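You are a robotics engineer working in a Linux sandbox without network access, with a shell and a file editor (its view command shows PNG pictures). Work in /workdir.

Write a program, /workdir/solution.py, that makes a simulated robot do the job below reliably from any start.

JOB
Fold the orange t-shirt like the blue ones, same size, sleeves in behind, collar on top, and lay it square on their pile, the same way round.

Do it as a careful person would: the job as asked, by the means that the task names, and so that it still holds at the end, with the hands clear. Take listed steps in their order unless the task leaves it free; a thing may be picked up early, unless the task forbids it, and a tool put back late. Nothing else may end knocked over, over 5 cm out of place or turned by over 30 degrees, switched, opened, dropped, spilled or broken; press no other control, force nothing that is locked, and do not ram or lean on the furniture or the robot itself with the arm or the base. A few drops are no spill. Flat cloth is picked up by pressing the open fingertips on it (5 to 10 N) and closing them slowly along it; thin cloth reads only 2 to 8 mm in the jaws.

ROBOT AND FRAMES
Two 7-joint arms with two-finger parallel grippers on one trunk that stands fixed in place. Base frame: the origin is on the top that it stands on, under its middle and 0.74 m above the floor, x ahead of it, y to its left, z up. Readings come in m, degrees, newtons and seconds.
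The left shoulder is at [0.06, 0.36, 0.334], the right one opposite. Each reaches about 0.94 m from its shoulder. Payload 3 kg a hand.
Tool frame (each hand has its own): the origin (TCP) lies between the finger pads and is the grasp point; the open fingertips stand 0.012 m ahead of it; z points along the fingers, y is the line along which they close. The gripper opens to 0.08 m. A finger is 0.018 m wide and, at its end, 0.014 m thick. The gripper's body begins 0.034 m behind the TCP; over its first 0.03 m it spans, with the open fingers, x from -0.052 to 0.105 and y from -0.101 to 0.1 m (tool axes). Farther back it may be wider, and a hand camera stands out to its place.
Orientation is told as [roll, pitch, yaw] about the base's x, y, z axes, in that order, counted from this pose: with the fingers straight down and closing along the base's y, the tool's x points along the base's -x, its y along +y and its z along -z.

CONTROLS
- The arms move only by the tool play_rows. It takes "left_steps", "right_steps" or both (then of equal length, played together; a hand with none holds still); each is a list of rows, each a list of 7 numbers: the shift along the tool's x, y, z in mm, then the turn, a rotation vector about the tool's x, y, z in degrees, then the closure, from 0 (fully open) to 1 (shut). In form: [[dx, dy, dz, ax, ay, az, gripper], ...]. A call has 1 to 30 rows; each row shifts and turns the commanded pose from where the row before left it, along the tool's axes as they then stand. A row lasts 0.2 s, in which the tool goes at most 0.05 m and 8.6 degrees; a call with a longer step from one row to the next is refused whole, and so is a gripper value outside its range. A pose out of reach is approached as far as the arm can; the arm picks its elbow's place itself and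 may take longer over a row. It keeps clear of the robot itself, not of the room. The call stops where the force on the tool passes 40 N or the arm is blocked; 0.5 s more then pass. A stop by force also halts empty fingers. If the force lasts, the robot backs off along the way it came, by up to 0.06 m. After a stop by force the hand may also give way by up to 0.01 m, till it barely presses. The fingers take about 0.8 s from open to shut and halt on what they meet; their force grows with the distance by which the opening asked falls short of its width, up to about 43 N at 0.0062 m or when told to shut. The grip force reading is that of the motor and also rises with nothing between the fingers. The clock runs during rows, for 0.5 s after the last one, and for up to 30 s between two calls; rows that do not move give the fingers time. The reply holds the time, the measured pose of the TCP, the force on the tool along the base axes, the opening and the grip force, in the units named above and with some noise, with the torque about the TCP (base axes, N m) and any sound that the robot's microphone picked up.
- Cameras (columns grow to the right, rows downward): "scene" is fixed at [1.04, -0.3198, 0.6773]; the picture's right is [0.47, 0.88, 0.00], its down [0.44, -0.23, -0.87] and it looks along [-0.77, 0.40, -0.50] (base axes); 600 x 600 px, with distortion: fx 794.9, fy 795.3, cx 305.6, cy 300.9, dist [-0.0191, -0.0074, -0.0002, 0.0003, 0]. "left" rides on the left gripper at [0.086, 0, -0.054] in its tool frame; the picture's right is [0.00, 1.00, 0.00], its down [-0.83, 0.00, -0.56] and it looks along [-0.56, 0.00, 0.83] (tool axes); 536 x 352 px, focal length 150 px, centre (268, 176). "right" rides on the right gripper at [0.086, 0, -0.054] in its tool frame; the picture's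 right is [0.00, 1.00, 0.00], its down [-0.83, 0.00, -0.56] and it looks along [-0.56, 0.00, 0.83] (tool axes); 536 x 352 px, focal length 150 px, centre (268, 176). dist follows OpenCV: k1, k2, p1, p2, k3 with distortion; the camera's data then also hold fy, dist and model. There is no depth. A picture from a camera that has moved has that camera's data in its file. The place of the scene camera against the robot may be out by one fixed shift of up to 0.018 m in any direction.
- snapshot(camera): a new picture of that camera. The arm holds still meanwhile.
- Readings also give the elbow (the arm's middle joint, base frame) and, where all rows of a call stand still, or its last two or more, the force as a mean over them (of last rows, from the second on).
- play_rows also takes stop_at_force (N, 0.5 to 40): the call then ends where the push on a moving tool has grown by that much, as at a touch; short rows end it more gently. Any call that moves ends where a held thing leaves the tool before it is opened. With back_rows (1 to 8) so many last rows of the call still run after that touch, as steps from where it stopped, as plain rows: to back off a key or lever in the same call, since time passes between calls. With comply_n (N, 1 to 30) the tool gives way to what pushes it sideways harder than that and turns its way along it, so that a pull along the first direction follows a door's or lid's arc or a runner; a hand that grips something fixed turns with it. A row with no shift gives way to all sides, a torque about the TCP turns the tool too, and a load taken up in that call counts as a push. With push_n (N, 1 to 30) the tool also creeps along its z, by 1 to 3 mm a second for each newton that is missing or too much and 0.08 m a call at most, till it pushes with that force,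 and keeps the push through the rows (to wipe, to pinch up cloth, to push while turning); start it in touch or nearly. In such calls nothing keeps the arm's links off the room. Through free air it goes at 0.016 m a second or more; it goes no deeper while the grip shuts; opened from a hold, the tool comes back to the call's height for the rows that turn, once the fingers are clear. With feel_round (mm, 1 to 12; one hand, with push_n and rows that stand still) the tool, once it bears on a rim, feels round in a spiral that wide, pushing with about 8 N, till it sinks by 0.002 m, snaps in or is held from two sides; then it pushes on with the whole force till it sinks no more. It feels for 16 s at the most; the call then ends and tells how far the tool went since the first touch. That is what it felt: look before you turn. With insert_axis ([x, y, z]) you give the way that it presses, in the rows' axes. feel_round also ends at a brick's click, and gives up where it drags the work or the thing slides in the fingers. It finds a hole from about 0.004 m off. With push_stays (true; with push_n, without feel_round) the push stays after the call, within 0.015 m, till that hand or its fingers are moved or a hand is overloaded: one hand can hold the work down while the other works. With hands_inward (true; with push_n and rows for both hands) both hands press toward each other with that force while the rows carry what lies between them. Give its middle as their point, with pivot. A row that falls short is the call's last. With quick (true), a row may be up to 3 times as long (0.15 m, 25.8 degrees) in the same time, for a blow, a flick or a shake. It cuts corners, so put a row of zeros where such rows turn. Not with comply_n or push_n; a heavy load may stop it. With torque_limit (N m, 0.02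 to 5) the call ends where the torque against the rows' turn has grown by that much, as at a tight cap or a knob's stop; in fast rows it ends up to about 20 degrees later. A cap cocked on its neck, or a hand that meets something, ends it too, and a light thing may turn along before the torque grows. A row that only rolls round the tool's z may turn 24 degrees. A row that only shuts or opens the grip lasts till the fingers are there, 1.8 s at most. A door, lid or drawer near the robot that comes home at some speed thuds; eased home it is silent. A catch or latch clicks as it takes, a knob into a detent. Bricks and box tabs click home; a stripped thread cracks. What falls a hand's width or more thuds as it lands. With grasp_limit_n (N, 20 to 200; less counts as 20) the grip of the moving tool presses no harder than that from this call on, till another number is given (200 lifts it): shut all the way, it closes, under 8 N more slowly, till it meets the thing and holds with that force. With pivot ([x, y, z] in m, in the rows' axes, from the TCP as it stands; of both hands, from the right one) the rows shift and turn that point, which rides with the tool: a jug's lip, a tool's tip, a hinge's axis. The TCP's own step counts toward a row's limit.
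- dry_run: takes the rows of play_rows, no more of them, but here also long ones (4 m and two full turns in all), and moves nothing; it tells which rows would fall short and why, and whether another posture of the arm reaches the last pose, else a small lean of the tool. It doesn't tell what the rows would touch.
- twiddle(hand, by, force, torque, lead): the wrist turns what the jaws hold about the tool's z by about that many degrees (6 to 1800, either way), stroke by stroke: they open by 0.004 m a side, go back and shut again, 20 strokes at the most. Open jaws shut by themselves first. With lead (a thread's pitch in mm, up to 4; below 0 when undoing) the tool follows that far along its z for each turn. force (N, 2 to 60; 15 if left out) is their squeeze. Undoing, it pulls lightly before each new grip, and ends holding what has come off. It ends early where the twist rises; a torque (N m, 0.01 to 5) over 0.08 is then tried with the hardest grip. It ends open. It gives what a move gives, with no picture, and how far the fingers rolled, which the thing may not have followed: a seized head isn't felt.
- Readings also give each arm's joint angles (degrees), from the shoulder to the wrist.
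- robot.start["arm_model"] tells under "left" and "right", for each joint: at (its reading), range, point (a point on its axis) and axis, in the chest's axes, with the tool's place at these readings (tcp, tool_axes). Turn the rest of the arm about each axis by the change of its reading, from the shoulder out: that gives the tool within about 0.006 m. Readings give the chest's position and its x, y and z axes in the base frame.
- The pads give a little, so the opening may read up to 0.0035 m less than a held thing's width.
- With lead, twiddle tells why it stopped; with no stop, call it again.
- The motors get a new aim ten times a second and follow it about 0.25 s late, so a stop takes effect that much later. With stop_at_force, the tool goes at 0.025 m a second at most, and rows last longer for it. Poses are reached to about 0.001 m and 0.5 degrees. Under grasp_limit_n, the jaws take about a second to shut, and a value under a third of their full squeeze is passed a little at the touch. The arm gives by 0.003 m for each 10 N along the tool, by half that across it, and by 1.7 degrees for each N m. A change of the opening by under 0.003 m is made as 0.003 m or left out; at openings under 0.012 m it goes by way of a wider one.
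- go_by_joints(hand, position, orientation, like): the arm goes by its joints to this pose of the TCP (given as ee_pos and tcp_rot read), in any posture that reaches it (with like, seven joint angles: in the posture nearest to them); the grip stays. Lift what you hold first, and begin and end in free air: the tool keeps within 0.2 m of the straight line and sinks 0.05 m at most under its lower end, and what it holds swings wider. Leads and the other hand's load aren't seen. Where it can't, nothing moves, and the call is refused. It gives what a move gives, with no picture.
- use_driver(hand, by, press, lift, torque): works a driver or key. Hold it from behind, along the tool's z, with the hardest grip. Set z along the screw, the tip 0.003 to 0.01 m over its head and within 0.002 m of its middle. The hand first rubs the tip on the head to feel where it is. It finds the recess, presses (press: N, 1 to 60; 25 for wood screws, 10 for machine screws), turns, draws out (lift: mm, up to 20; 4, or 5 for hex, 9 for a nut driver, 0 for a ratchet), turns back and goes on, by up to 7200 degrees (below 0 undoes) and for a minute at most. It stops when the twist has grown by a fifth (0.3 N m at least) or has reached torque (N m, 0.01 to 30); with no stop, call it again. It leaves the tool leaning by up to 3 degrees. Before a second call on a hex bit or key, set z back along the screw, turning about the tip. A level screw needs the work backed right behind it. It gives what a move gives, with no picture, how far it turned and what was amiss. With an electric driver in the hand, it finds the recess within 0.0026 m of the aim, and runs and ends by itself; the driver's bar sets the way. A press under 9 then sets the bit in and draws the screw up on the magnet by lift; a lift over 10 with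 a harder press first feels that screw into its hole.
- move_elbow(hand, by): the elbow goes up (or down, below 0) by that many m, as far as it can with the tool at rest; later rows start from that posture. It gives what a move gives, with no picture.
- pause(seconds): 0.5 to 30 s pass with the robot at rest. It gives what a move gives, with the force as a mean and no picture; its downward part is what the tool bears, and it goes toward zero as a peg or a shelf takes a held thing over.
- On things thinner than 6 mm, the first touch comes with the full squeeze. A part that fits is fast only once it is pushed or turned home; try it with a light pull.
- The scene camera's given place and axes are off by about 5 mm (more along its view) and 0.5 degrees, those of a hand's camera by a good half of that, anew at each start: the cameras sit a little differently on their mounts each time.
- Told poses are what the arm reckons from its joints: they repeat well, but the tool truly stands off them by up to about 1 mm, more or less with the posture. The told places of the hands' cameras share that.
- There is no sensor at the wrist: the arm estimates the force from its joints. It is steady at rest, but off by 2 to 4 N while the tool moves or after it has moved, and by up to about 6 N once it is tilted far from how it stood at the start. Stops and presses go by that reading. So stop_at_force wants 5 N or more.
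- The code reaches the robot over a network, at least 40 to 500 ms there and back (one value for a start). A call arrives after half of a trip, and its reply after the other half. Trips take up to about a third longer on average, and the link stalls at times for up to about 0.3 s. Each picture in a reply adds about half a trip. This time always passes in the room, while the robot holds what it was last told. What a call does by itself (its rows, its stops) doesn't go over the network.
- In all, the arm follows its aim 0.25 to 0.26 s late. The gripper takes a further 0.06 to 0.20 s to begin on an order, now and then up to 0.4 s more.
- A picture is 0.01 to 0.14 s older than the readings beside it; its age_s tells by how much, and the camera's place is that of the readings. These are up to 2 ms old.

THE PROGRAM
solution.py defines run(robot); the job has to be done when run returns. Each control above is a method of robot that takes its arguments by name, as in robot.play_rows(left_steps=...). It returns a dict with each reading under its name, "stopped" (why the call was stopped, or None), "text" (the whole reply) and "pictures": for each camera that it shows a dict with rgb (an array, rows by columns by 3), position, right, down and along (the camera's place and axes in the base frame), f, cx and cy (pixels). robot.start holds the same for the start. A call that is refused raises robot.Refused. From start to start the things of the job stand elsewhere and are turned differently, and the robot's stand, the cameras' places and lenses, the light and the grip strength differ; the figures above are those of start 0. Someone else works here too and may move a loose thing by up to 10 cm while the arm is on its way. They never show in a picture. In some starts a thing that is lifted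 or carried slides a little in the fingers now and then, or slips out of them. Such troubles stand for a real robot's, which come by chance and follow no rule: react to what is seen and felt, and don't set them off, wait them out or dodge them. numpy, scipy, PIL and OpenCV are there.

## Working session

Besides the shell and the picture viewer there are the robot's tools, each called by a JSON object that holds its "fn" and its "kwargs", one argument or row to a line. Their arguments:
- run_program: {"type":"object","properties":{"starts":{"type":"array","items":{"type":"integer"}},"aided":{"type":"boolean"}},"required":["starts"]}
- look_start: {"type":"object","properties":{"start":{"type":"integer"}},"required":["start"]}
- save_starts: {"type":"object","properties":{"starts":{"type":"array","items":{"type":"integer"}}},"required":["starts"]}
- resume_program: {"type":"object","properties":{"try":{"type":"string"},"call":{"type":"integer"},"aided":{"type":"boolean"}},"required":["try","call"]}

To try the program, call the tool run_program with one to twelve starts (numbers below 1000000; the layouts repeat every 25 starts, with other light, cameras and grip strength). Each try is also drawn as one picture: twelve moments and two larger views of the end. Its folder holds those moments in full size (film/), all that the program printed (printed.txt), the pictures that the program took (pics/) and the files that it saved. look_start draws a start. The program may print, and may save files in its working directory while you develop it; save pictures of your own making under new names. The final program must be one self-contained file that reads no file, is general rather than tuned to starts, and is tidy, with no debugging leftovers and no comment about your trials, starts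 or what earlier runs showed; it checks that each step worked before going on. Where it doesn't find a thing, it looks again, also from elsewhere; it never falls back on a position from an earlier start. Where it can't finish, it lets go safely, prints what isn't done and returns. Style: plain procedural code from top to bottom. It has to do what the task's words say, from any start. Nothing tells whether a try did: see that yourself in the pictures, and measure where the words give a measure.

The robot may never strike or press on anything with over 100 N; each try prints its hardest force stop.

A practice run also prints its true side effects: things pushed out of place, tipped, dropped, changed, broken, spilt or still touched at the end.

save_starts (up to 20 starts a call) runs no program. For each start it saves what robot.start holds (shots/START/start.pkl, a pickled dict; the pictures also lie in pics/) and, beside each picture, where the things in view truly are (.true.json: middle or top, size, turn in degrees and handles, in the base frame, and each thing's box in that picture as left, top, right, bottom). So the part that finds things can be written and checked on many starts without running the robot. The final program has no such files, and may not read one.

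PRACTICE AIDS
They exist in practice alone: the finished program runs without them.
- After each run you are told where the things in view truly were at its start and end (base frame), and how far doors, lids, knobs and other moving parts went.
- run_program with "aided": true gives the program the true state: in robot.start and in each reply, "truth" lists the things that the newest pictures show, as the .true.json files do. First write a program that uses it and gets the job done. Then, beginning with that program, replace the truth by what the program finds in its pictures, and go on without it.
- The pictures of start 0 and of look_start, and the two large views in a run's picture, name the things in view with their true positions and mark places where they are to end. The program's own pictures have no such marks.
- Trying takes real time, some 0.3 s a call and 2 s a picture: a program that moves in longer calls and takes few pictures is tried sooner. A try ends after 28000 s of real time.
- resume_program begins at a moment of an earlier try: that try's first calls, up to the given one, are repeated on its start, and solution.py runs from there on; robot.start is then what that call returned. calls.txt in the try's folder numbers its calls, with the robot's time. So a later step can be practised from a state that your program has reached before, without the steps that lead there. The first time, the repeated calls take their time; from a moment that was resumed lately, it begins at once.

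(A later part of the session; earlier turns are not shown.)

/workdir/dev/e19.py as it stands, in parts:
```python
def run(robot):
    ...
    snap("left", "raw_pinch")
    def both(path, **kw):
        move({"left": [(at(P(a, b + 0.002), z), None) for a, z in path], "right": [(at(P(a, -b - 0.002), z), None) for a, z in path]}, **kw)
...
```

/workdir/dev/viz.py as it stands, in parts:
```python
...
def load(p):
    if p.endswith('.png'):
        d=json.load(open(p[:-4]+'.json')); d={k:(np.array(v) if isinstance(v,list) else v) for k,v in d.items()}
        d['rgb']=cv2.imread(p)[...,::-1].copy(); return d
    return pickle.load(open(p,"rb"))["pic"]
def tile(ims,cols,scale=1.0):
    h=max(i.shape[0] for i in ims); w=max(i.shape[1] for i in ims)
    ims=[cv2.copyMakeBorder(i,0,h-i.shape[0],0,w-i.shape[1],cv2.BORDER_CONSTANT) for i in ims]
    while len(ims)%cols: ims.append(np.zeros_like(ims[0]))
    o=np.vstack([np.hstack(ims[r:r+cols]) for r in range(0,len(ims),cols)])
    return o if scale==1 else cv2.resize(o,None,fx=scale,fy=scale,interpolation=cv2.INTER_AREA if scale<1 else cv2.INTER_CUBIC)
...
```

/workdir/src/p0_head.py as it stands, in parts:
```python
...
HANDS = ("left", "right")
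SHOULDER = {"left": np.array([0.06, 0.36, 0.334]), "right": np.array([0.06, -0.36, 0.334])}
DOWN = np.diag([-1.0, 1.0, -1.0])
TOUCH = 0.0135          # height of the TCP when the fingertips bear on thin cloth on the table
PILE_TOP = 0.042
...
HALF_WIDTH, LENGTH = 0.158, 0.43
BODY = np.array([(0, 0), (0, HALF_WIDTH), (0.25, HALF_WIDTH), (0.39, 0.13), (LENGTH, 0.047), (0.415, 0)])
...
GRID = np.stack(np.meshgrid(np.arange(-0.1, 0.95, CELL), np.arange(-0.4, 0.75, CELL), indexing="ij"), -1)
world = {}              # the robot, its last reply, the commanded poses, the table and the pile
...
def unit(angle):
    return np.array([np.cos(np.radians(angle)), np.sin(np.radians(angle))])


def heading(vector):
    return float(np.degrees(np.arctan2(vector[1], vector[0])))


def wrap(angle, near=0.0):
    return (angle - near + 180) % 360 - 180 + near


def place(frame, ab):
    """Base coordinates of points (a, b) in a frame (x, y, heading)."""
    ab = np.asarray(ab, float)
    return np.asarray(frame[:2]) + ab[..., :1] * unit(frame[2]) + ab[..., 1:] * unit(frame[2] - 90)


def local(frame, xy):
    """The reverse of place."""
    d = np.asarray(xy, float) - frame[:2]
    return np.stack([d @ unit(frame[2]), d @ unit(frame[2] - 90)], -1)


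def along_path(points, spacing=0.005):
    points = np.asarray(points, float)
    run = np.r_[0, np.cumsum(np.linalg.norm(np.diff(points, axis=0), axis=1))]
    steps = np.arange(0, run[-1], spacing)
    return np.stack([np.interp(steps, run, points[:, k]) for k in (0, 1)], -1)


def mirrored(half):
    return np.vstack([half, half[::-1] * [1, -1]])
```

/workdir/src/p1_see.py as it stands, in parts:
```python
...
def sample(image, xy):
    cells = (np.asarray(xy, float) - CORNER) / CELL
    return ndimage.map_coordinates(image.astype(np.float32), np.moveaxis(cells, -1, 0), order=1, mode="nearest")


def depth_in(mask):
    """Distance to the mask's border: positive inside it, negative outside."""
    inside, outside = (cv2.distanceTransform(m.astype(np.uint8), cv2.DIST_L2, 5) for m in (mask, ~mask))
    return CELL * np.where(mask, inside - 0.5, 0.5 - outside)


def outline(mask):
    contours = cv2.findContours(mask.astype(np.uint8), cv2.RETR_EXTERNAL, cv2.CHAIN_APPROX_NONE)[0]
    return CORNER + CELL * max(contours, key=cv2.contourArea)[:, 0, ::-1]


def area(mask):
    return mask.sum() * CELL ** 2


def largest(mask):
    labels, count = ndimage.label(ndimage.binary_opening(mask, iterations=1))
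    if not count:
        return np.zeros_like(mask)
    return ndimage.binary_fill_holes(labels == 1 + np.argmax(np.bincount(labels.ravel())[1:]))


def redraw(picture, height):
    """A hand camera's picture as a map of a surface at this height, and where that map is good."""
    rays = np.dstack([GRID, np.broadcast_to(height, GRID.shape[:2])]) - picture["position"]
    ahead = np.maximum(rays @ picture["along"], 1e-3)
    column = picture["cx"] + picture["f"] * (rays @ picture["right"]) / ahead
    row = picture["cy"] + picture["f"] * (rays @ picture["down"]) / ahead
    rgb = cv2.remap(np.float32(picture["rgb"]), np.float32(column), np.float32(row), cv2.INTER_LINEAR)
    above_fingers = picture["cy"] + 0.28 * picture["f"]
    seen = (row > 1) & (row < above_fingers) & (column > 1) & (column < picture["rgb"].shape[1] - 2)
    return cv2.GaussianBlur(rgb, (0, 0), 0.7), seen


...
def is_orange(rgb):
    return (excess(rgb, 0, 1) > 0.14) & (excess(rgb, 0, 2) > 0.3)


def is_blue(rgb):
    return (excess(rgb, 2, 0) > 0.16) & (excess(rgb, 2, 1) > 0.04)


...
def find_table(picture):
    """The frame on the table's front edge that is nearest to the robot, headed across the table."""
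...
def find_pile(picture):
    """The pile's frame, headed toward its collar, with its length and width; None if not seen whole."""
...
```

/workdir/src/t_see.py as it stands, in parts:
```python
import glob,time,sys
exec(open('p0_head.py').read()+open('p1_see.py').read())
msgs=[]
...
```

```bash
cd /workdir; python3 - <<'EOF'
import sys; sys.path.insert(0,'dev')
from viz import *
ims=[load(f)['rgb'][...,::-1] for f in ['runs/028_start7/v001_right_a.pkl','runs/028_start1/v002_left_a.pkl','runs/028_start18/v001_right_a.pkl','runs/024_start7/v001_left_raw_up.pkl']]
for f in ['runs/028_start7/v001_right_a.pkl','runs/028_start1/v002_left_a.pkl','runs/028_start18/v001_right_a.pkl']:
    p=load(f); print({k:v for k,v in p.items() if k!='rgb'})
cv2.imwrite('my/a.png',tile(ims,2,1.3))
EOF
```

```text
{'position': array([0.274 , 0.061 , 0.5003]), 'right': array([-0.7095,  0.7048,  0.0023]), 'down': array([0.6836, 0.6874, 0.2455]), 'along': array([ 0.1713,  0.1757, -0.9694]), 'f': 150.4, 'cx': 268.0, 'cy': 176.0, 'age_s': 0.039}
{'position': array([0.5298, 0.3975, 0.4252]), 'right': array([ 1.    , -0.0018, -0.0012]), 'down': array([-0.0011, -0.8965,  0.4431]), 'along': array([-0.0019, -0.4431, -0.8965]), 'f': 150.4, 'cx': 268.0, 'cy': 176.0, 'age_s': 0.026}
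{'position': array([0.2735, 0.0625, 0.5003]), 'right': array([-0.7081,  0.7061, -0.0068]), 'down': array([0.6833, 0.6877, 0.2455]), 'along': array([ 0.178 ,  0.1693, -0.9694]), 'f': 150.4, 'cx': 268.0, 'cy': 176.0, 'age_s': 0.024}
```

View /workdir/my/a.png

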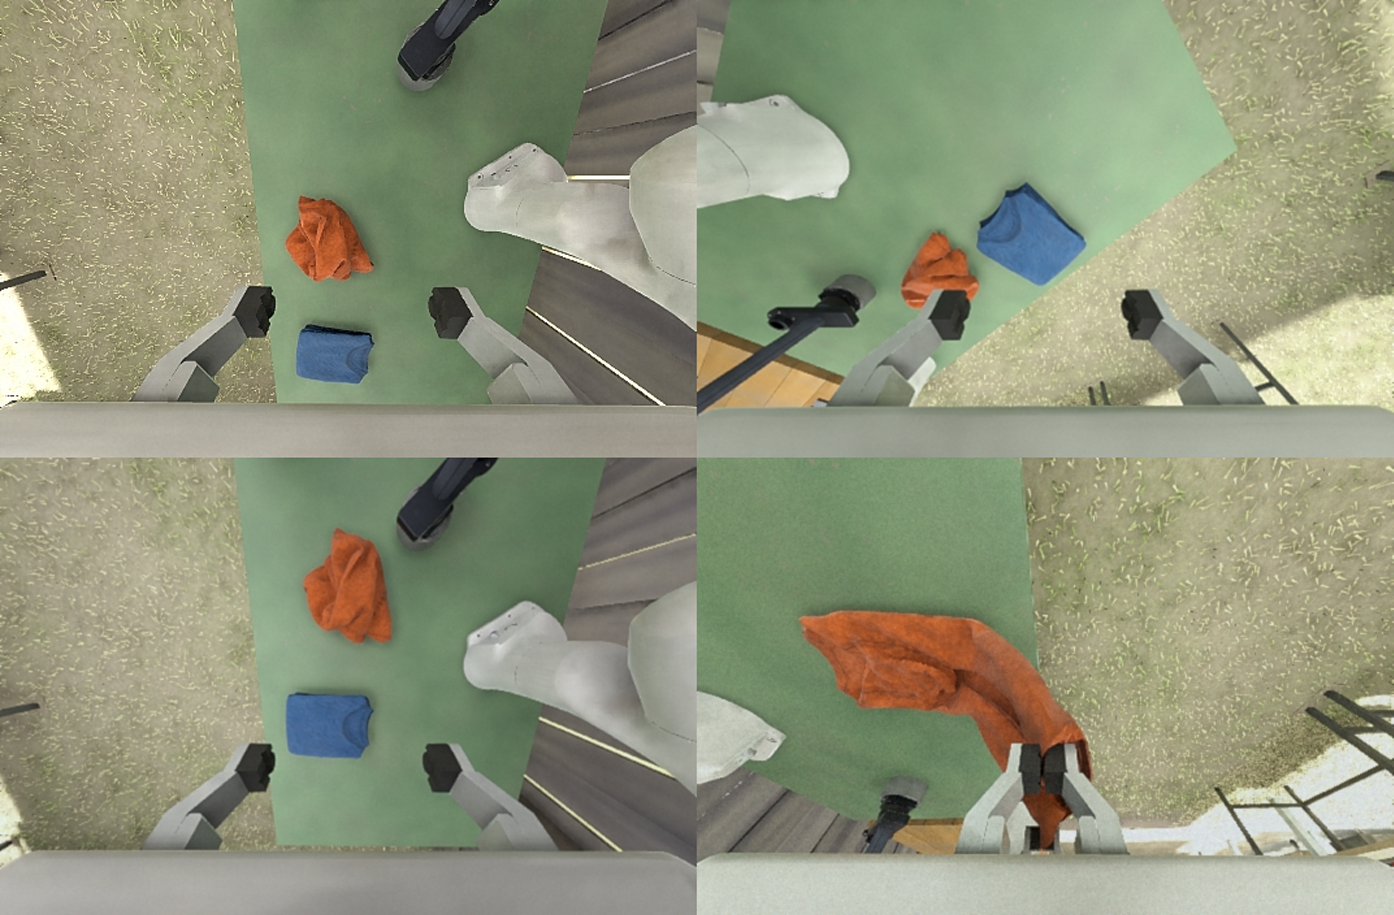

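```bash
cd /workdir/src && python3 - <<'EOF'
s=open('p1_see.py').read()
s=s.replace('''    above_fingers = picture["cy"] + 0.28 * picture["f"]
    seen = (row > 1) & (row < above_fingers) & (column > 1) & (column < picture["rgb"].shape[1] - 2)
''','''    aside, low = np.abs(column - picture["cx"]) / picture["f"], (row - picture["cy"]) / picture["f"]
    clear_of_fingers = (low < 0.26) | ((aside < 4.1 * picture["opening"]) & (low < 0.78))
    seen = clear_of_fingers & (row > 1) & (column > 1) & (column < picture["rgb"].shape[1] - 2)
''')
s+='''def surface(xy):
    """Height of what a cloth lies on: the table, or the pile with the slope that cloth takes round it."""
    pile = world["pile"]
    beyond = np.abs(local(pile["frame"], xy)) - [pile["length"] / 2, pile["width"] / 2]
    return PILE_TOP * np.clip(1 - np.linalg.norm(np.maximum(beyond, 0), axis=-1) / 0.03, 0, 1)


def find_shirt(picture, thickness):
    """The shirt's mask and the middle of its white print, if that shows; None if no shirt is seen."""
    rgb, seen = redraw(picture, surface(GRID) + thickness)
    orange = is_orange(rgb) & seen & (GRID[..., 0] > -0.04)
    mask = largest(ndimage.binary_closing(orange, iterations=2))
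    if area(mask) < 0.008:
        return None
    pale = (rgb[..., 2] > 0.62 * rgb[..., 0]) & (rgb[..., 0] > 0.8 * np.median(rgb[mask & orange, 0]))
    white = pale & (depth_in(mask) > 0.008)
    return {"mask": mask, "print": GRID[white].mean(0) if area(white) > 0.0003 else None, "seen": seen,
            "whole": not (ndimage.binary_dilation(mask, iterations=2) & ~seen).any()}


def fit_flat(mask):
    """The frame of the flat shirt that fits the mask best, and the share of its outline that agrees."""
    depth = depth_in(mask)
    edges = np.vstack([along_path(BODY[:2]), along_path([BODY[1], (0.2, HALF_WIDTH)]), along_path(BODY[3:])])
    edges, armholes = mirrored(edges), mirrored(along_path(BODY[2:4]))

    def misfit(x):
        frame, scale = np.r_[x[:2], 100 * x[2]], x[3:]
        return np.r_[sample(depth, place(frame, edges * scale)),
                     np.minimum(sample(depth, place(frame, armholes * scale)), 0), 0.3 * (scale - 1)]

    middle = GRID[mask].mean(0)
    fits = [optimize.least_squares(misfit, np.r_[middle - 0.21 * unit(turn), turn / 100, 1, 1], loss="soft_l1",
                                   f_scale=0.004, diff_step=0.003, max_nfev=25) for turn in range(15, 375, 30)]
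    best = min(fits, key=lambda fit: fit.cost)
    log("flat fit", best.x, float(np.mean(np.abs(best.fun) < 0.012)), float(np.mean(np.abs(best.fun) < 0.02)), best.cost * 1000)  # DEBUG
    agreed = np.mean(np.abs(best.fun) < 0.015) if best.x[3:].min() > 0.88 else 0.0
    return np.r_[best.x[:2], wrap(100 * best.x[2], 180)], agreed


def corners(mask):
    hull = cv2.convexHull(np.float32(outline(mask) * 1000))
    return cv2.approxPolyDP(hull, 8, True)[:, 0].astype(float) / 1000


def hem_score(shirt, first, second):
    """How much the edge between two corners looks like the hem: straight, with the body behind it."""
    width = np.linalg.norm(second - first)
    marks = [] if shirt["print"] is None else [np.linalg.norm(shirt["print"] - c) for c in (first, second)]
    if not 0.22 < width < 0.35 or min(marks, default=1) < 0.21:
        return 0.0
    ab = np.stack(np.meshgrid(np.arange(-0.05, 0.18, 0.005), np.arange(-0.23, 0.23, 0.005)), -1)
    model = (ab[..., 0] > 0) & (np.abs(ab[..., 1]) < width / 2)
    best = 0.0
    for side, skew in itertools.product((90, -90), (-0.5, -0.25, 0, 0.25, 0.5)):
        frame = np.r_[(first + second) / 2, heading(second - first) + side]
        cloth = sample(shirt["mask"], place(frame, ab + ab[..., :1] * [0, skew])) > 0.5
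        best = max(best, (cloth & model).sum() / (cloth | model).sum())
    return best


def pinch_spot(mask, corner, other, inset):
    """Where to close on a corner: a little toward the other one, on the cloth's edge or amid a narrow tip."""
    frame = np.r_[corner, heading(other - corner)]
    across = np.arange(-0.045, 0.0451, 0.001)
    cloth = across[sample(mask, place(frame, np.c_[np.full_like(across, inset), across])) > 0.5]
    if not len(cloth):
        return place(frame, (inset, 0))
    low, high = cloth.min(), cloth.max()
    shift = (low + high) / 2
    if high > 0.044 and low > -0.03:
        shift = low + inset / 5
    if low < -0.044 and high < 0.03:
        shift = high - inset / 5
    return place(frame, (inset, shift))


'''
open('p1_see.py','w').write(s)
EOF
cat > p2_move.py <<'EOF'
# ---------------------------------------------------------------- moving the arms
# A pose is [x, y, z, yaw, lean toward x, lean toward y, closure]; a stage holds a pose for one or both hands.

def on_table(along, across):
    """Base coordinates of a place along the table from the robot, and across it from the front edge."""
    return place(world["table"], (across, along))


def closure(opening):
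    return 1 - opening / 0.08


def axes(pose):
    lean = Rotation.from_rotvec([-pose[5], pose[4], 0], degrees=True)
    return (lean * Rotation.from_euler("z", pose[3], degrees=True)).as_matrix() @ DOWN


def take_measured_pose(hand):
    turn = Rotation.from_euler("xyz", world["reply"][hand + "_tcp_rot"], degrees=True)
    up = turn.apply([0, 0, 1])
    lean = unit(heading(up)) * np.degrees(np.arccos(min(up[2], 1.0)))
    yaw = heading((Rotation.from_rotvec([lean[1], -lean[0], 0], degrees=True) * turn).apply([1, 0, 0]))
    world[hand] = np.r_[world["reply"][hand + "_ee_pos"], wrap(yaw, world[hand][3]), lean, world[hand][6]]


def arm_shape(hand, pose):
    """The span from shoulder to wrist, and how far the elbow stands behind the shoulder, across the table."""
    fingers = axes(pose)[:, 2]
    flange = pose[:3] - 0.207 * fingers - SHOULDER[hand]
    out = np.r_[unit(heading(flange)), 0]
    offset = out - (out @ fingers) * fingers
    wrist = flange - 0.088 * offset / np.linalg.norm(offset)
    span = np.linalg.norm(wrist)
    bend = np.arccos(np.clip((0.3266 ** 2 + span ** 2 - 0.3928 ** 2) / (2 * 0.3266 * span), -1, 1))
    elbow = 0.3266 * np.sin(np.arctan2(wrist @ out, wrist[2]) - bend) * out[:2]
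    return span, elbow @ unit(world["table"][2])


def room(hand, pose):
    """How far the arm is from being folded up or stretched, and the left elbow from the wall behind it."""
    span, behind = arm_shape(hand, pose)
    return min(span - 0.25, 0.70 - span, 0.09 - behind if hand == "left" else 1)


def reaching(hand, xy, z, yaw, grip):
    """The pose at this place that leans no more than the arm needs."""
    out = np.asarray(xy) - SHOULDER[hand][:2]
    way = unit(heading(out)) * (1 if np.linalg.norm(out) < 0.6 else -1)
    poses = [np.r_[xy, z, yaw, lean * way, grip] for lean in range(0, 52, 2)]
    return next((pose for pose in poses if room(hand, pose) >= 0), max(poses, key=lambda pose: room(hand, pose)))


def changed(pose, xy=None, z=None, grip=None):
    return np.r_[pose[:2] if xy is None else xy, pose[2] if z is None else z, pose[3:6], pose[6] if grip is None else grip]


def as_rows(path):
    steps = {}
    for hand in path[0]:
        poses = [world[hand]] + [stage[hand] for stage in path]
        steps[hand + "_steps"] = [
            np.r_[1000 * axes(old).T @ (new - old)[:3], Rotation.from_matrix(axes(old).T @ axes(new)).as_rotvec(degrees=True),
                  np.clip(new[6], 0, 1)].tolist() for old, new in zip(poses, poses[1:])]
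    return steps


def divide(stages, step):
    """The stages cut into rows, and the number of the stage that each row belongs to."""
    now = {hand: world[hand] for hand in HANDS if any(hand in stage for stage in stages)}
    path, owners = [], []
    for number, stage in enumerate(stages):
        change = {hand: stage.get(hand, now[hand]) - now[hand] for hand in now}
        count = max(max(np.linalg.norm(c[:3]) / step, (abs(c[3]) + np.linalg.norm(c[4:6])) / 8.4) for c in change.values())
        count = max(1, int(np.ceil(count)))
        path += [{hand: now[hand] + change[hand] * (k + 1) / count for hand in now} for k in range(count)]
        owners += [number] * count
        now = path[-1]
    return path, owners


def in_reach(stages):
    path = divide(stages, 0.2)[0]
    path = path[(len(path) - 1) % 2::2] if len(path) > 30 else path
    try:
        text = world["robot"].dry_run(**as_rows(path[:30]))["text"]
    except world["robot"].Refused:
        return False
    log("dry", text[:230])  # DEBUG
    return "fall short" not in text


def safe_rows(path):
    """How many of these rows may be played in one go without the left elbow nearing the wall."""
    if "left" not in path[0]:
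        return len(path)
    across = unit(world["table"][2])
    swivel = (world["reply"]["left_elbow"] - SHOULDER["left"])[:2] @ across - arm_shape("left", world["left"])[1]
    behind = [arm_shape("left", stage["left"])[1] + max(swivel, 0) for stage in [world] + path]
    for count in range(len(path)):
        if behind[count + 1] > max(0.16, behind[0]):
            return count
        if count >= 4 and behind[count + 1] > max(0.11, behind[count]):
            return count
    return len(path)


def move(stages, step=0.045):
    """Go through the stages in straight lines, as nearly as the arms can; tell whether the last was reached."""
    robot, raised = world["robot"], False
    while stages:
        path, owners = divide(stages, step)
        count = safe_rows(path[:30])
        if count == 0 and not raised:
            world["reply"], raised = robot.move_elbow(hand="left", by=0.2), True
            log("ELBOW", world["reply"]["left_elbow"], world["reply"]["left_joint angles"])  # DEBUG
            continue
        if count == 0:
            log("SKIP stage for elbow")  # DEBUG
            stages = stages[1:]
            if not stages:
                return False
            continue
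        reply = world["reply"] = robot.play_rows(**as_rows(path[:count]))
        world.update(path[count - 1])
        log("move t", reply["clock"], *[(h[0], reply[h + "_ee_pos"], np.round(world[h][3:6]).tolist(), reply[h + "_wrist_force"], reply[h + "_opening"]) for h in path[0]], "elb %.2f/%.2f" % (reply["left_elbow"][1] - reply["left_elbow"][0], 0.3 + 1.414 * arm_shape("left", world["left"])[1]), [l for l in reply["text"].split("\n") if not l.startswith(("left_", "right_", "chest", "clock", "left joints", "right joints", "hardest", "stops so"))])  # DEBUG
        astray = max(np.linalg.norm(reply[hand + "_ee_pos"] - world[hand][:3]) for hand in path[0])
        if reply["stopped"] or "out of reach" in reply["text"] or astray > 0.012:
            for hand in path[0]:
                take_measured_pose(hand)
            last = min(range(count), key=lambda k: sum(np.linalg.norm((path[k][h] - world[h])[:3]) for h in path[0]))
            stages = stages[owners[last] + 1:]
            if not stages or max(np.linalg.norm(reply[hand + "_wrist_force"]) for hand in HANDS) > 25:
                return False
        else:
            stages = stages[owners[count]:] if count < len(path) else []
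    return True


def rise(height=0.12):
    return {hand: changed(world[hand], z=height) for hand in HANDS if world[hand][2] < height}


def photo(hand):
    picture = dict(world["robot"].snapshot(camera=hand)["pictures"][hand])
    picture["opening"] = world["reply"][hand + "_opening"]
    world["n"] = world.get("n", 0) + 1  # DEBUG
    pickle.dump({"pic": picture, "table": world["table"], "pile": world.get("pile")}, open("v%03d_%s_%s.pkl" % (world["n"], hand, world.get("tag", "")), "wb"))  # DEBUG
    log("photo", world["n"], hand, world.get("tag", ""))  # DEBUG
    return picture


def look(hand, xy, height):
    """A picture from this height straight above xy, with the other hand out of the way."""
    table = world["table"][2]
    yaw = table - 90 if hand == "right" else table - 225
    stage = {"left": reaching("left", on_table(0.74, 0.29), 0.33, table - 225, 0),
             "right": reaching("right", on_table(0.15, 0.05), 0.25, table - 90, 0),
             hand: np.r_[xy + 0.062 * unit(yaw), height - 0.08, yaw, 20 * unit(yaw), 0]}
    if room(hand, stage[hand]) < 0:
        stage[hand] = reaching(hand, xy + 0.08 * unit(yaw), height - 0.06, yaw, 0)
    move([s for s in (rise(), stage) if s])
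    return photo(hand)


def look_at_pile():
    """Find the pile anew; tell whether it was found."""
    spots = [world["pile"]["frame"][:2]] if "pile" in world else []
    for spot in spots + [on_table(along, 0.25) for along in (0.55, 0.7, 0.4)]:
        for _ in range(2):
            picture = look("left", spot, 0.4)
            pile = find_pile(picture)
            if pile and np.linalg.norm(pile["frame"][:2] - spot) < 0.08:
                world["pile"] = pile
                log("pile", pile["frame"], pile["length"], pile["width"])  # DEBUG
                return True
            rgb, seen = redraw(picture, PILE_TOP)
            blue = largest(is_blue(rgb) & seen)
            if area(blue) < 0.003:
                break
            spot = GRID[blue].mean(0)
    return False


def look_at_shirt(spot, height=0.5, thickness=0.004):
    """The shirt seen whole from above: first from over spot, then from elsewhere; None if it is not found."""
    for spot in [spot] + [on_table(along, 0.22) for along in (0.3, 0.5, 0.15)]:
        for _ in range(2):
            shirt = find_shirt(look("right", spot, height), thickness)
            if shirt is None:
                break
            if shirt["whole"]:
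                return shirt
            spot, height = GRID[shirt["mask"]].mean(0), 0.53
    return None


# ---------------------------------------------------------------- touching the cloth

def come_over(spots, opening, apart=0):
    """Bring open hands over their spots (hand: (xy, yaw)); give the poses in which they would touch."""
    options = []
    for hand, (xy, yaw) in spots.items():
        poses = [np.r_[xy, TOUCH + surface(xy), yaw, (lean - apart) * unit(yaw), closure(opening)]
                 for lean in (0, 10, -10, 20, -20, 30, -30, 40, -40)]
        poses.sort(key=lambda pose: min(room(hand, pose), room(hand, changed(pose, z=0.12))) < 0)
        options.append(poses[:4])
    choices = sorted(itertools.product(*(range(4) for _ in spots)), key=sum)
    for choice in choices:
        low = {hand: poses[k] for hand, poses, k in zip(spots, options, choice)}
        way = [{hand: changed(pose, z=z) for hand, pose in low.items()} for z in (0.2, 0.11)]
        way = way[1:] if max(world[hand][2] for hand in low) < 0.2 else way
        if in_reach(way + [low]):
            return low if move(way) else None
    return None


def press(low, force, thickness):
    """Sink in small steps till each hand bears on the cloth with this force or is at its lowest."""
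    heights = {hand: pose[2] + thickness for hand, pose in low.items()}
    move([{hand: changed(low[hand], z=heights[hand] + above) for hand in low} for above in (0.03, 0.02, 0.012)])
    free = {hand: world["reply"][hand + "_wrist_force"][2] for hand in low}
    sinking = list(low)
    while sinking:
        move([{hand: changed(low[hand], z=heights[hand]) for hand in sinking}], step=0.008)
        sinking = [hand for hand in sinking
                   if world["reply"][hand + "_wrist_force"][2] - free[hand] < force and heights[hand] > TOUCH + 1e-4]
        for hand in sinking:
            heights[hand] = max(TOUCH, heights[hand] - 0.002)


def holding(hands):
    return all(world["reply"][hand + "_opening"] > 0.0009 for hand in hands)


def let_go(opening=0.05):
    shut = [hand for hand in HANDS if world[hand][6] > closure(opening)]
    if shut:
        move([{hand: changed(world[hand], grip=closure(opening)) for hand in shut}])


def still_there(shirt, spots):
    """Whether the hands over their spots see the cloth as it was seen before."""
    for hand, (xy, _) in spots.items():
        rgb, seen = redraw(photo(hand), surface(GRID) + 0.006)
        near = seen & (np.linalg.norm(GRID - xy, axis=-1) < 0.045)
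        now, before = is_orange(rgb) & near, shirt["mask"] & near
        log("still there", hand, float((now & before).sum() / max(1, (now | before).sum())))  # DEBUG
        if (now & before).sum() < 0.5 * (now | before).sum():
            return False
    return True


def pinch(shirt, spots, opening, thickness=0.004, apart=0, check=False):
    """Pick up the cloth at the spots; where a hand gets none, let go again and tell so."""
    low = come_over(spots, opening, apart)
    if low is None or (check and not still_there(shirt, spots)):
        return False
    press(low, 4.0, thickness)
    move([{hand: changed(world[hand], grip=1) for hand in spots}])
    if not holding(spots):
        let_go(opening)
        return False
    return True


def both(middle, along, gap, z):
    """A stage with the shut hands gap apart round middle; along is the heading from the right to the left."""
    return {"left": reaching("left", middle + gap / 2 * unit(along), z, along - 180, 1),
            "right": reaching("right", middle - gap / 2 * unit(along), z, along, 1)}


EOF
cat > p3_spread.py <<'EOF'
# ---------------------------------------------------------------- spreading the shirt

def hands_for(first, second):
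    """The two places as (right hand's, left hand's), or None if the arms would have to cross."""
    for right, left in ((first, second), (second, first)):
        if 8 < heading(left - right) < 165 and np.linalg.norm(left - right) > 0.17:
            return right, left
    return None


def choose_corners(shirt, flat, held):
    """Two corners to lift the shirt by, best first, each with the length that will hang from them."""
    rim, across = outline(shirt["mask"]), world["table"][2]
    choices = []
    if flat is not None:
        ab = local(flat, rim)
        hem = {side: rim[np.argmax(side * ab[:, 1] - ab[:, 0])] for side in (1, -1)}
        facing = flat[2] if shirt["print"] is not None else flat[2] + 180
        if abs(wrap(facing - across)) < 45:
            side = 1 if abs(wrap(flat[2] - across)) < 90 else -1
            choices.append((3, hem[side], rim[np.argmax(side * ab[:, 1] + 0.6 * ab[:, 0])], 0.34))
        choices.append((2, hem[1], hem[-1], 0.41))
    for first, second in itertools.combinations(corners(shirt["mask"]), 2):
        score = hem_score(shirt, first, second)
        if held is not None and np.linalg.norm((first + second) / 2 - held) < 0.1:
            score -= 0.2
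        if score > 0.66 and area(shirt["mask"]) > 0.06:
            choices.append((1 + score, first, second, 0.41))
        choices.append((np.linalg.norm(second - first), first, second, 0.35))
    choices.sort(key=lambda choice: -choice[0])
    log("choices", *[np.r_[c[0], c[1], c[2]] for c in choices[:3]])  # DEBUG
    return [(*hands_for(first, second), hang) for _, first, second, hang in choices if hands_for(first, second)]


def stretch(middle, along, gap, z):
    """Draw the hands apart till the cloth between them is just taut; give their distance."""
    def pull():
        return (np.array(world["reply"]["right_wrist_force"]) - world["reply"]["left_wrist_force"])[:2] @ unit(along)

    slack = np.clip(pull(), -2, 2)
    while gap < 0.5 and holding(HANDS):
        gap += 0.016
        if not move([both(middle, along, gap, z)]):
            break
        log("pull", gap, pull() - slack)  # DEBUG
        if pull() - slack > 6:
            return gap - 0.008
    return gap


def lay_out(hang):
    """Lift what the hands hold, pull it taut and trail it across the table to the front edge."""
    along = world["table"][2] - 90
    pile_at = local(world["table"], world["pile"]["frame"][:2])[1]
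    lane = np.clip(pile_at - 0.36, 0.295, 0.33)
    gap = max(0.2, np.linalg.norm((world["left"] - world["right"])[:2]) - 0.005)
    move([rise(0.15), both(on_table(lane, 0.2), along, gap, hang + 0.05)])
    gap = stretch(on_table(lane, 0.2), along, gap, hang + 0.05)
    lane = max(lane, gap / 2 + 0.13)
    end = 0.035
    move([both(on_table(lane, end + hang + 0.01), along, gap, hang + 0.04)])
    way = [(hang + 0.01, hang + 0.04), (hang - 0.05, hang - 0.02), (hang / 2 - 0.02, hang / 2), (0, 0.021)]
    stages = [both(on_table(lane, end + across), along, gap, z) for across, z in way]
    for pose in itertools.chain(*(stage.values() for stage in stages)):
        pose[2] = max(pose[2], surface(pose[:2]) + 0.021)
    move(stages, step=0.035)
    let_go()
    return on_table(lane, end)


def spread():
    """Lay the shirt flat on its front with the hem at the table's edge; give what is seen and its frame."""
    held, inset = None, 0.021
    for _ in range(10):
        world["tag"] = "spread"  # DEBUG
        shirt = look_at_shirt(on_table(0.29, 0.23))
        if shirt is None:
            return None
        frame, agreed = fit_flat(shirt["mask"])
        log("shirt", area(shirt["mask"]), shirt["print"], frame, float(agreed))  # DEBUG
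        flat = frame if agreed > 0.8 else None
        if flat is not None and shirt["print"] is None and abs(wrap(frame[2] - world["table"][2])) < 20:
            return shirt, frame
        if world.get("lays", 0) >= LAYS: return None  # DEBUG
        for right, left, hang in choose_corners(shirt, flat, held)[:4]:
            along = heading(left - right)
            spots = {"left": (pinch_spot(shirt["mask"], left, right, inset), along - 180),
                     "right": (pinch_spot(shirt["mask"], right, left, inset), along)}
            log("spots", spots["left"][0], spots["right"][0], along, hang)  # DEBUG
            low = come_over(spots, 0.055)
            if low:
                break
        else:
            return None
        world["tag"] = "raw_hover"  # DEBUG
        if not still_there(shirt, spots):
            continue
        if pinch(low):
            held, inset = lay_out(hang), 0.021
            world["lays"] = world.get("lays", 0) + 1  # DEBUG
        else:
            inset += 0.01
    return None


EOF
python3 - <<'EOF'
s=open('/workdir/src/p2_move.py').read()
a=s.index('def pinch(shirt, spots'); b=s.index('def both(')
s=s[:a]+'''def pinch(low, thickness=0.004):
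    """Pick up the cloth under the hands; where one gets none, let go again and tell so."""
    press(low, 4.0, thickness)
    move([{hand: changed(world[hand], grip=1) for hand in low}])
    if not holding(low):
        let_go()
        return False
    return True


'''+s[b:]
open('/workdir/src/p2_move.py','w').write(s)
EOF
cat > p9_run.py <<'EOF'
def begin(robot):
    """Take stock of the hands, the table and the pile; tell whether both of these were found."""
    world.clear()
    world.update(robot=robot, reply=robot.start, table=np.array([0.0, 0.0, 135.0]))
    if "left_ee_pos" not in robot.start: world["reply"] = robot.pause(seconds=0.5)  # DEBUG
    for hand, yaw in zip(HANDS, (-90, 90)):
        world[hand] = np.r_[0, 0, 0, yaw, 0, 0, max(0, closure(world["reply"][hand + "_opening"]))]
        take_measured_pose(hand)
    world["table"] = np.r_[0.388 * unit(-45), 135]
    table = find_table(look("right", on_table(0.25, 0.23), 0.5))
    log("table", table)
    world["table"] = table
    return look_at_pile()


LAYS = 2
def run(robot):
    begin(robot)
    spread()
EOF
cat > build.sh <<'EOF'
#!/bin/bash
cd /workdir/src; cat p0_head.py p1_see.py p2_move.py p3_spread.py $(ls p4*.py p5*.py 2>/dev/null) ${1:-p9_run.py} > ../solution.py; python3 -m py_compile ../solution.py && wc -l ../solution.py
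EOF
chmod +x build.sh; ./build.sh
cat > t_fit.py <<'EOF'
import glob,time,sys
exec(open('../solution.py').read())
def log(*w): print('    ',*[np.round(x,3).tolist() if isinstance(x,(np.ndarray,float)) else x for x in w])
for f in sys.argv[1:]:
    D=pickle.load(open(f,'rb')); pic=D['pic']; pic.setdefault('opening',0.08)
    world['table']=D.get('table',np.r_[0.388*unit(-45),135]); world['pile']=D.get('pile') or dict(frame=np.array([0.8,0.6,130.]),length=0.2,width=0.2)
    t=time.time(); sh=find_shirt(pic,0.004); fr,ag=fit_flat(sh['mask'])
    print(f[-40:],'area %.3f'%area(sh['mask']),sh['print'],sh['whole'],np.round(fr,3),'%.2f'%ag,'%.1fs'%(time.time()-t))
    c=choose_corners(sh,fr if ag>0.8 else None,None)[0]
    print('     ->',np.round(pinch_spot(sh['mask'],c[0],c[1],0.021),3),np.round(pinch_spot(sh['mask'],c[1],c[0],0.021),3),c[2],'%.1fs'%(time.time()-t))
EOF
python3 t_fit.py ../runs/028_start{0,7,18}/v001* ../runs/009_start{7,15,10}/v002* ../runs/01[012]_start7/v00?_right_flat.pkl
```

```text
655 ../solution.py
     flat fit [0.33, -0.115, 1.5, -0.001, 0.244] 0.992 0.992 2.195
../runs/028_start0/v001_right_a.pkl area 0.035 None True [ 3.30000e-01 -1.15000e-01  1.50011e+02] 0.00 0.4s
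     choices [0.266, 0.176, -0.17, 0.254, 0.084] [0.244, 0.176, -0.17, 0.316, 0.03] [0.241, 0.304, -0.152, 0.254, 0.084]
     -> [ 0.186 -0.151] [0.256 0.061] 0.35 0.4s
     flat fit [0.393, 0.005, 0.374, 0.059, 0.0] 0.992 0.992 2.311
../runs/028_start7/v001_right_a.pkl area 0.036 None True [3.930e-01 5.000e-03 3.736e+01] 0.00 0.3s
     choices [0.27, 0.388, 0.006, 0.404, 0.276] [0.262, 0.388, 0.006, 0.386, 0.268] [0.254, 0.388, 0.006, 0.472, 0.246]
     -> [0.395 0.027] [0.406 0.255] 0.35 0.4s
     flat fit [0.151, 0.059, -0.34, 0.0, 0.024] 0.992 0.992 2.349
../runs/028_start18/v001_right_a.pkl area 0.034 None True [1.51000e-01 5.90000e-02 3.25997e+02] 0.00 0.4s
     choices [0.262, 0.134, -0.118, 0.214, 0.132] [0.243, 0.134, -0.118, 0.272, 0.082] [0.238, 0.26, -0.102, 0.214, 0.132]
     -> [ 0.14  -0.098] [0.213 0.11 ] 0.35 0.4s
     flat fit [0.474, -0.077, 1.328, 0.002, 0.576] 0.992 0.992 2.025
../runs/009_start7/v002_right_flat.pkl area 0.092 [ 0.41772987 -0.02553247] False [ 4.74000e-01 -7.70000e-02  1.32761e+02] 0.00 0.4s
     choices [1.833, 0.166, 0.158, 0.458, 0.238] [1.805, 0.166, 0.158, 0.392, 0.254] [1.786, 0.178, 0.12, 0.392, 0.254]
     -> [0.186 0.166] [0.434 0.245] 0.41 0.4s
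     flat fit [0.3, 0.219, 2.949, 0.815, 0.928] 0.832 0.931 4.316
../runs/009_start15/v002_right_flat.pkl area 0.099 [ 0.42898544 -0.01857767] False [3.00000e-01 2.19000e-01 2.94932e+02] 0.00 0.4s
     choices [1.856, 0.172, 0.152, 0.448, 0.25] [1.754, 0.172, 0.152, 0.388, 0.252] [0.429, 0.172, 0.152, 0.598, 0.104]
     -> [0.191 0.162] [0.426 0.248] 0.41 0.4s
     flat fit [0.523, 0.054, 1.637, 0.853, 0.831] 0.779 0.901 5.526
../runs/009_start10/v002_right_flat.pkl area 0.096 None False [5.23000e-01 5.40000e-02 1.63656e+02] 0.00 0.4s
     choices [1.804, 0.138, 0.118, 0.362, 0.298] [1.795, 0.138, 0.118, 0.416, -0.074] [1.782, 0.416, -0.074, 0.17, 0.17]
     -> [0.15  0.136] [0.35 0.28] 0.41 0.4s
     flat fit [0.513, -0.025, 1.319, 0.867, 0.95] 0.924 0.969 2.139
../runs/010_start7/v002_right_flat.pkl area 0.114 None False [ 5.13000e-01 -2.50000e-02  1.31869e+02] 0.00 0.3s
     choices [1.933, 0.408, -0.116, 0.628, 0.072] [1.897, 0.154, 0.106, 0.408, -0.116] [1.834, 0.154, 0.106, 0.35, 0.328]
     -> [ 0.423 -0.101] [0.611 0.06 ] 0.41 0.3s
     flat fit [0.526, -0.014, 1.312, 1.007, 0.949] 0.958 0.989 1.589
../runs/011_start7/v001_right_flat.pkl area 0.130 None False [ 5.26000e-01 -1.40000e-02  1.31223e+02] 0.97 0.3s
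     choices [2.0, 0.64, 0.082, 0.42, -0.102] [1.927, 0.42, -0.102, 0.64, 0.082] [1.823, 0.64, 0.082, 0.452, 0.336]
     -> [ 0.434 -0.086] [0.622 0.07 ] 0.41 0.4s
     flat fit [0.545, 0.042, 1.372, 0.94, 0.948] 0.912 0.95 3.436
../runs/012_start7/v001_right_flat.pkl area 0.122 None False [5.45000e-01 4.20000e-02 1.37196e+02] 0.92 0.4s
     choices [2.0, 0.61, 0.174, 0.458, -0.068] [1.846, 0.458, -0.068, 0.61, 0.174] [1.834, 0.162, 0.118, 0.458, -0.068]
     -> [ 0.469 -0.05 ] [0.593 0.16 ] 0.41 0.4s
```

```bash
cd /workdir/src && python3 - <<'EOF'
s=open('p1_see.py').read()
s=s.replace("ndimage.map_coordinates(image.astype(np.float32), np.moveaxis(cells, -1, 0), order=1, mode=\"nearest\")","ndimage.map_coordinates(image, np.moveaxis(cells, -1, 0), output=float, order=1, mode=\"nearest\")")
a=s.index('def fit_flat'); b=s.index('def corners')
s=s[:a]+'''def fit_flat(mask):
    """The frame of the flat shirt that fits the mask best, and the share of its outline that agrees."""
    depth = depth_in(mask)
    edges = np.vstack([along_path(BODY[:2]), along_path([BODY[1], (0.2, HALF_WIDTH)]), along_path(BODY[3:])])
    edges, armholes = mirrored(edges), mirrored(along_path(BODY[2:4]))

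    def misfit(x):
        return np.r_[sample(depth, place(x[:3], edges * x[3:])),
                     np.minimum(sample(depth, place(x[:3], armholes * x[3:])), 0), 0.2 * (x[3:] - 1)]

    middle = GRID[mask].mean(0)
    bounds = ([-2, -2, -720, 0.93, 0.9], [2, 2, 720, 1.03, 1.03])
    fits = [optimize.least_squares(misfit, np.r_[middle - 0.21 * unit(turn), turn, 0.99, 0.99], bounds=bounds, loss="soft_l1",
                                   f_scale=0.004, x_scale=[1, 1, 300, 3, 3], max_nfev=25) for turn in range(15, 375, 30)]
    best = min(fits, key=lambda fit: fit.cost)
    log("flat fit", best.x, float(np.mean(np.abs(best.fun[:len(edges)]) < 0.012)), best.cost * 1000)  # DEBUG
    return np.r_[best.x[:2], best.x[2] % 360], np.mean(np.abs(best.fun[:len(edges)]) < 0.012)


'''+s[b:]
open('p1_see.py','w').write(s)
EOF
./build.sh; python3 t_fit.py ../runs/028_start0/v001* ../runs/009_start{7,15,10,13}/v002* ../runs/01[012]_start7/v00?_right_flat.pkl | grep -v -e '->' -e choices
```

```text
654 ../solution.py
     flat fit [0.249, -0.222, 91.449, 0.935, 0.914] 0.0 77.523
../runs/028_start0/v001_right_a.pkl area 0.035 None True [ 0.249 -0.222 91.449] 0.00 0.3s
     flat fit [0.282, 0.23, 300.745, 0.93, 0.9] 0.599 11.453
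../runs/009_start7/v002_right_flat.pkl area 0.092 [ 0.41772987 -0.02553247] False [2.82000e-01 2.30000e-01 3.00745e+02] 0.60 0.2s
     flat fit [0.285, 0.228, 299.206, 0.93, 0.9] 0.53 10.739
../runs/009_start15/v002_right_flat.pkl area 0.099 [ 0.42898544 -0.01857767] False [2.85000e-01 2.28000e-01 2.99206e+02] 0.53 0.2s
     flat fit [0.531, 0.052, 163.447, 0.93, 0.9] 0.53 10.283
../runs/009_start10/v002_right_flat.pkl area 0.096 None False [5.31000e-01 5.20000e-02 1.63447e+02] 0.53 0.2s
     flat fit [0.529, 0.044, 159.305, 0.93, 0.9] 0.48 12.166
../runs/009_start13/v002_right_flat.pkl area 0.094 None False [5.29000e-01 4.40000e-02 1.59305e+02] 0.48 0.2s
     flat fit [0.516, -0.029, 131.71, 0.93, 0.951] 0.782 4.672
../runs/010_start7/v002_right_flat.pkl area 0.114 None False [ 5.1600e-01 -2.9000e-02  1.3171e+02] 0.78 0.3s
     flat fit [0.527, -0.014, 131.261, 1.007, 0.948] 0.965 1.568
../runs/011_start7/v001_right_flat.pkl area 0.130 None False [ 5.27000e-01 -1.40000e-02  1.31261e+02] 0.97 0.2s
     flat fit [0.545, 0.042, 137.137, 0.941, 0.947] 0.896 3.392
../runs/012_start7/v001_right_flat.pkl area 0.122 None False [5.45000e-01 4.20000e-02 1.37137e+02] 0.90 0.3s
```

{"fn": "run_program", "kwargs": {
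  "starts": [0,8,18,1,4,12],
  "aided": true
}}

```text
start 0: the program ran to its end; ended at 66 s after 48 calls; force stops 0; side effects: none; picture: runs/030_start0/film.png
truly, at the start (base frame, m): orange t-shirt middle [0.247, -0.043, 0.026], its own corners (two of the hem, then the upper outer ends) [[0.24, -0.026, 0.001], [0.221, -0.09, 0.001], [0.211, -0.131, 0.005], [0.254, 0.055, 0.001]], the middle of its top edge [0.164, -0.123, 0.001], 24% lying open; folded blue t-shirt middle [0.373, 0.261, 0.031], turned 66.0 degrees; folded blue t-shirt middle [0.365, 0.271, 0.01], turned 63.0 degrees
truly, at the end (base frame, m): orange t-shirt middle [0.331, 0.084, 0.014], its own corners (two of the hem, then the upper outer ends) [[0.575, 0.084, 0.012], [0.359, -0.121, 0.018], [0.144, -0.022, 0.001], [0.375, 0.31, 0.057]], the middle of its top edge [0.179, 0.213, 0.002], 79% lying open; folded blue t-shirt middle [0.373, 0.261, 0.031], turned 66.0 degrees; folded blue t-shirt middle [0.365, 0.271, 0.01], turned 63.0 degrees

start 8: the program ran to its end; ended at 80 s after 48 calls; force stops 1, the hardest at 40 N; side effects: none; picture: runs/030_start8/film.png
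truly, at the start (base frame, m): orange t-shirt middle [0.27, -0.017, 0.026], its own corners (two of the hem, then the upper outer ends) [[0.262, 0.0, 0.001], [0.247, -0.066, 0.001], [0.239, -0.107, 0.005], [0.272, 0.082, 0.001]], the middle of its top edge [0.192, -0.102, 0.001], 24% lying open; folded blue t-shirt middle [0.356, 0.254, 0.031], turned 35.0 degrees; folded blue t-shirt middle [0.36, 0.27, 0.01], turned 32.0 degrees
truly, at the end (base frame, m): orange t-shirt middle [0.323, 0.085, 0.015], its own corners (two of the hem, then the upper outer ends) [[0.56, 0.072, 0.016], [0.349, -0.149, 0.021], [0.089, 0.025, 0.001], [0.379, 0.318, 0.05]], the middle of its top edge [0.188, 0.224, 0.002], 84% lying open; folded blue t-shirt middle [0.356, 0.254, 0.031], turned 35.0 degrees; folded blue t-shirt middle [0.36, 0.27, 0.01], turned 32.0 degrees

start 18: the program ran to its end; ended at 79 s after 65 calls; force stops 6, the hardest at 71 N; side effects: tee pile was pushed out of place; tee pile was pushed out of place; picture: runs/030_start18/film.png
truly, at the start (base frame, m): orange t-shirt middle [0.204, 0.0, 0.026], its own corners (two of the hem, then the upper outer ends) [[0.197, 0.017, 0.001], [0.178, -0.047, 0.001], [0.167, -0.087, 0.005], [0.212, 0.098, 0.001]], the middle of its top edge [0.121, -0.079, 0.001], 24% lying open; folded blue t-shirt middle [0.472, 0.183, 0.031], turned 42.0 degrees; folded blue t-shirt middle [0.473, 0.199, 0.01], turned 39.0 degrees
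truly, at the end (base frame, m): orange t-shirt middle [0.323, 0.096, 0.007], its own corners (two of the hem, then the upper outer ends) [[0.585, 0.062, 0.002], [0.375, -0.13, 0.021], [0.114, 0.023, 0.001], [0.379, 0.269, 0.001]], the middle of its top edge [0.166, 0.224, 0.002], 85% lying open; folded blue t-shirt middle [0.483, 0.287, 0.012], turned 17.0 degrees; folded blue t-shirt middle [0.631, 0.207, 0.025], turned -26.0 degrees

start 1: the program ran to its end; ended at 98 s after 47 calls; force stops 0; side effects: none; picture: runs/030_start1/film.png
truly, at the start (base frame, m): orange t-shirt middle [0.253, 0.049, 0.026], its own corners (two of the hem, then the upper outer ends) [[0.247, 0.068, 0.001], [0.223, 0.006, 0.001], [0.207, -0.034, 0.005], [0.271, 0.147, 0.001]], the middle of its top edge [0.162, -0.021, 0.001], 24% lying open; folded blue t-shirt middle [0.495, 0.166, 0.031], turned 50.0 degrees; folded blue t-shirt middle [0.489, 0.179, 0.01], turned 47.0 degrees
truly, at the end (base frame, m): orange t-shirt middle [0.402, -0.001, 0.015], its own corners (two of the hem, then the upper outer ends) [[0.35, 0.188, 0.034], [0.62, 0.139, 0.012], [0.404, 0.026, 0.022], [0.222, -0.025, 0.002]], the middle of its top edge [0.406, -0.163, 0.006], 55% lying open; folded blue t-shirt middle [0.477, 0.173, 0.031], turned 54.0 degrees; folded blue t-shirt middle [0.47, 0.215, 0.01], turned 42.0 degrees

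start 4: the program ran to its end; ended at 81 s after 44 calls; force stops 0; side effects: none; picture: runs/030_start4/film.png
truly, at the start (base frame, m): orange t-shirt middle [0.372, 0.044, 0.026], its own corners (two of the hem, then the upper outer ends) [[0.368, 0.062, 0.001], [0.339, 0.002, 0.001], [0.322, -0.036, 0.005], [0.396, 0.14, 0.001]], the middle of its top edge [0.277, -0.021, 0.001], 24% lying open; folded blue t-shirt middle [0.542, 0.295, 0.031], turned 17.0 degrees; folded blue t-shirt middle [0.544, 0.303, 0.01], turned 14.0 degrees
truly, at the end (base frame, m): orange t-shirt middle [0.313, 0.09, 0.005], its own corners (two of the hem, then the upper outer ends) [[0.57, 0.07, 0.021], [0.371, -0.137, 0.017], [0.107, 0.006, 0.001], [0.384, 0.283, 0.001]], the middle of its top edge [0.159, 0.218, 0.002], 87% lying open; folded blue t-shirt middle [0.542, 0.295, 0.031], turned 17.0 degrees; folded blue t-shirt middle [0.544, 0.303, 0.01], turned 14.0 degrees

start 12: the program ran to its end; ended at 92 s after 75 calls; force stops 0; side effects: none; picture: runs/030_start12/film.png
truly, at the start (base frame, m): orange t-shirt middle [0.221, 0.063, 0.026], its own corners (two of the hem, then the upper outer ends) [[0.211, 0.078, 0.001], [0.205, 0.012, 0.001], [0.202, -0.03, 0.005], [0.21, 0.161, 0.001]], the middle of its top edge [0.155, -0.031, 0.001], 24% lying open; folded blue t-shirt middle [0.464, 0.347, 0.031], turned 20.0 degrees; folded blue t-shirt middle [0.465, 0.355, 0.01], turned 17.0 degrees
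truly, at the end (base frame, m): orange t-shirt middle [0.49, 0.07, 0.01], its own corners (two of the hem, then the upper outer ends) [[0.458, 0.29, 0.046], [0.262, 0.091, 0.004], [0.373, -0.154, 0.002], [0.667, 0.158, 0.008]], the middle of its top edge [0.486, 0.037, 0.006], 65% lying open; folded blue t-shirt middle [0.464, 0.347, 0.031], turned 20.0 degrees; folded blue t-shirt middle [0.465, 0.355, 0.01], turned 17.0 degrees
```

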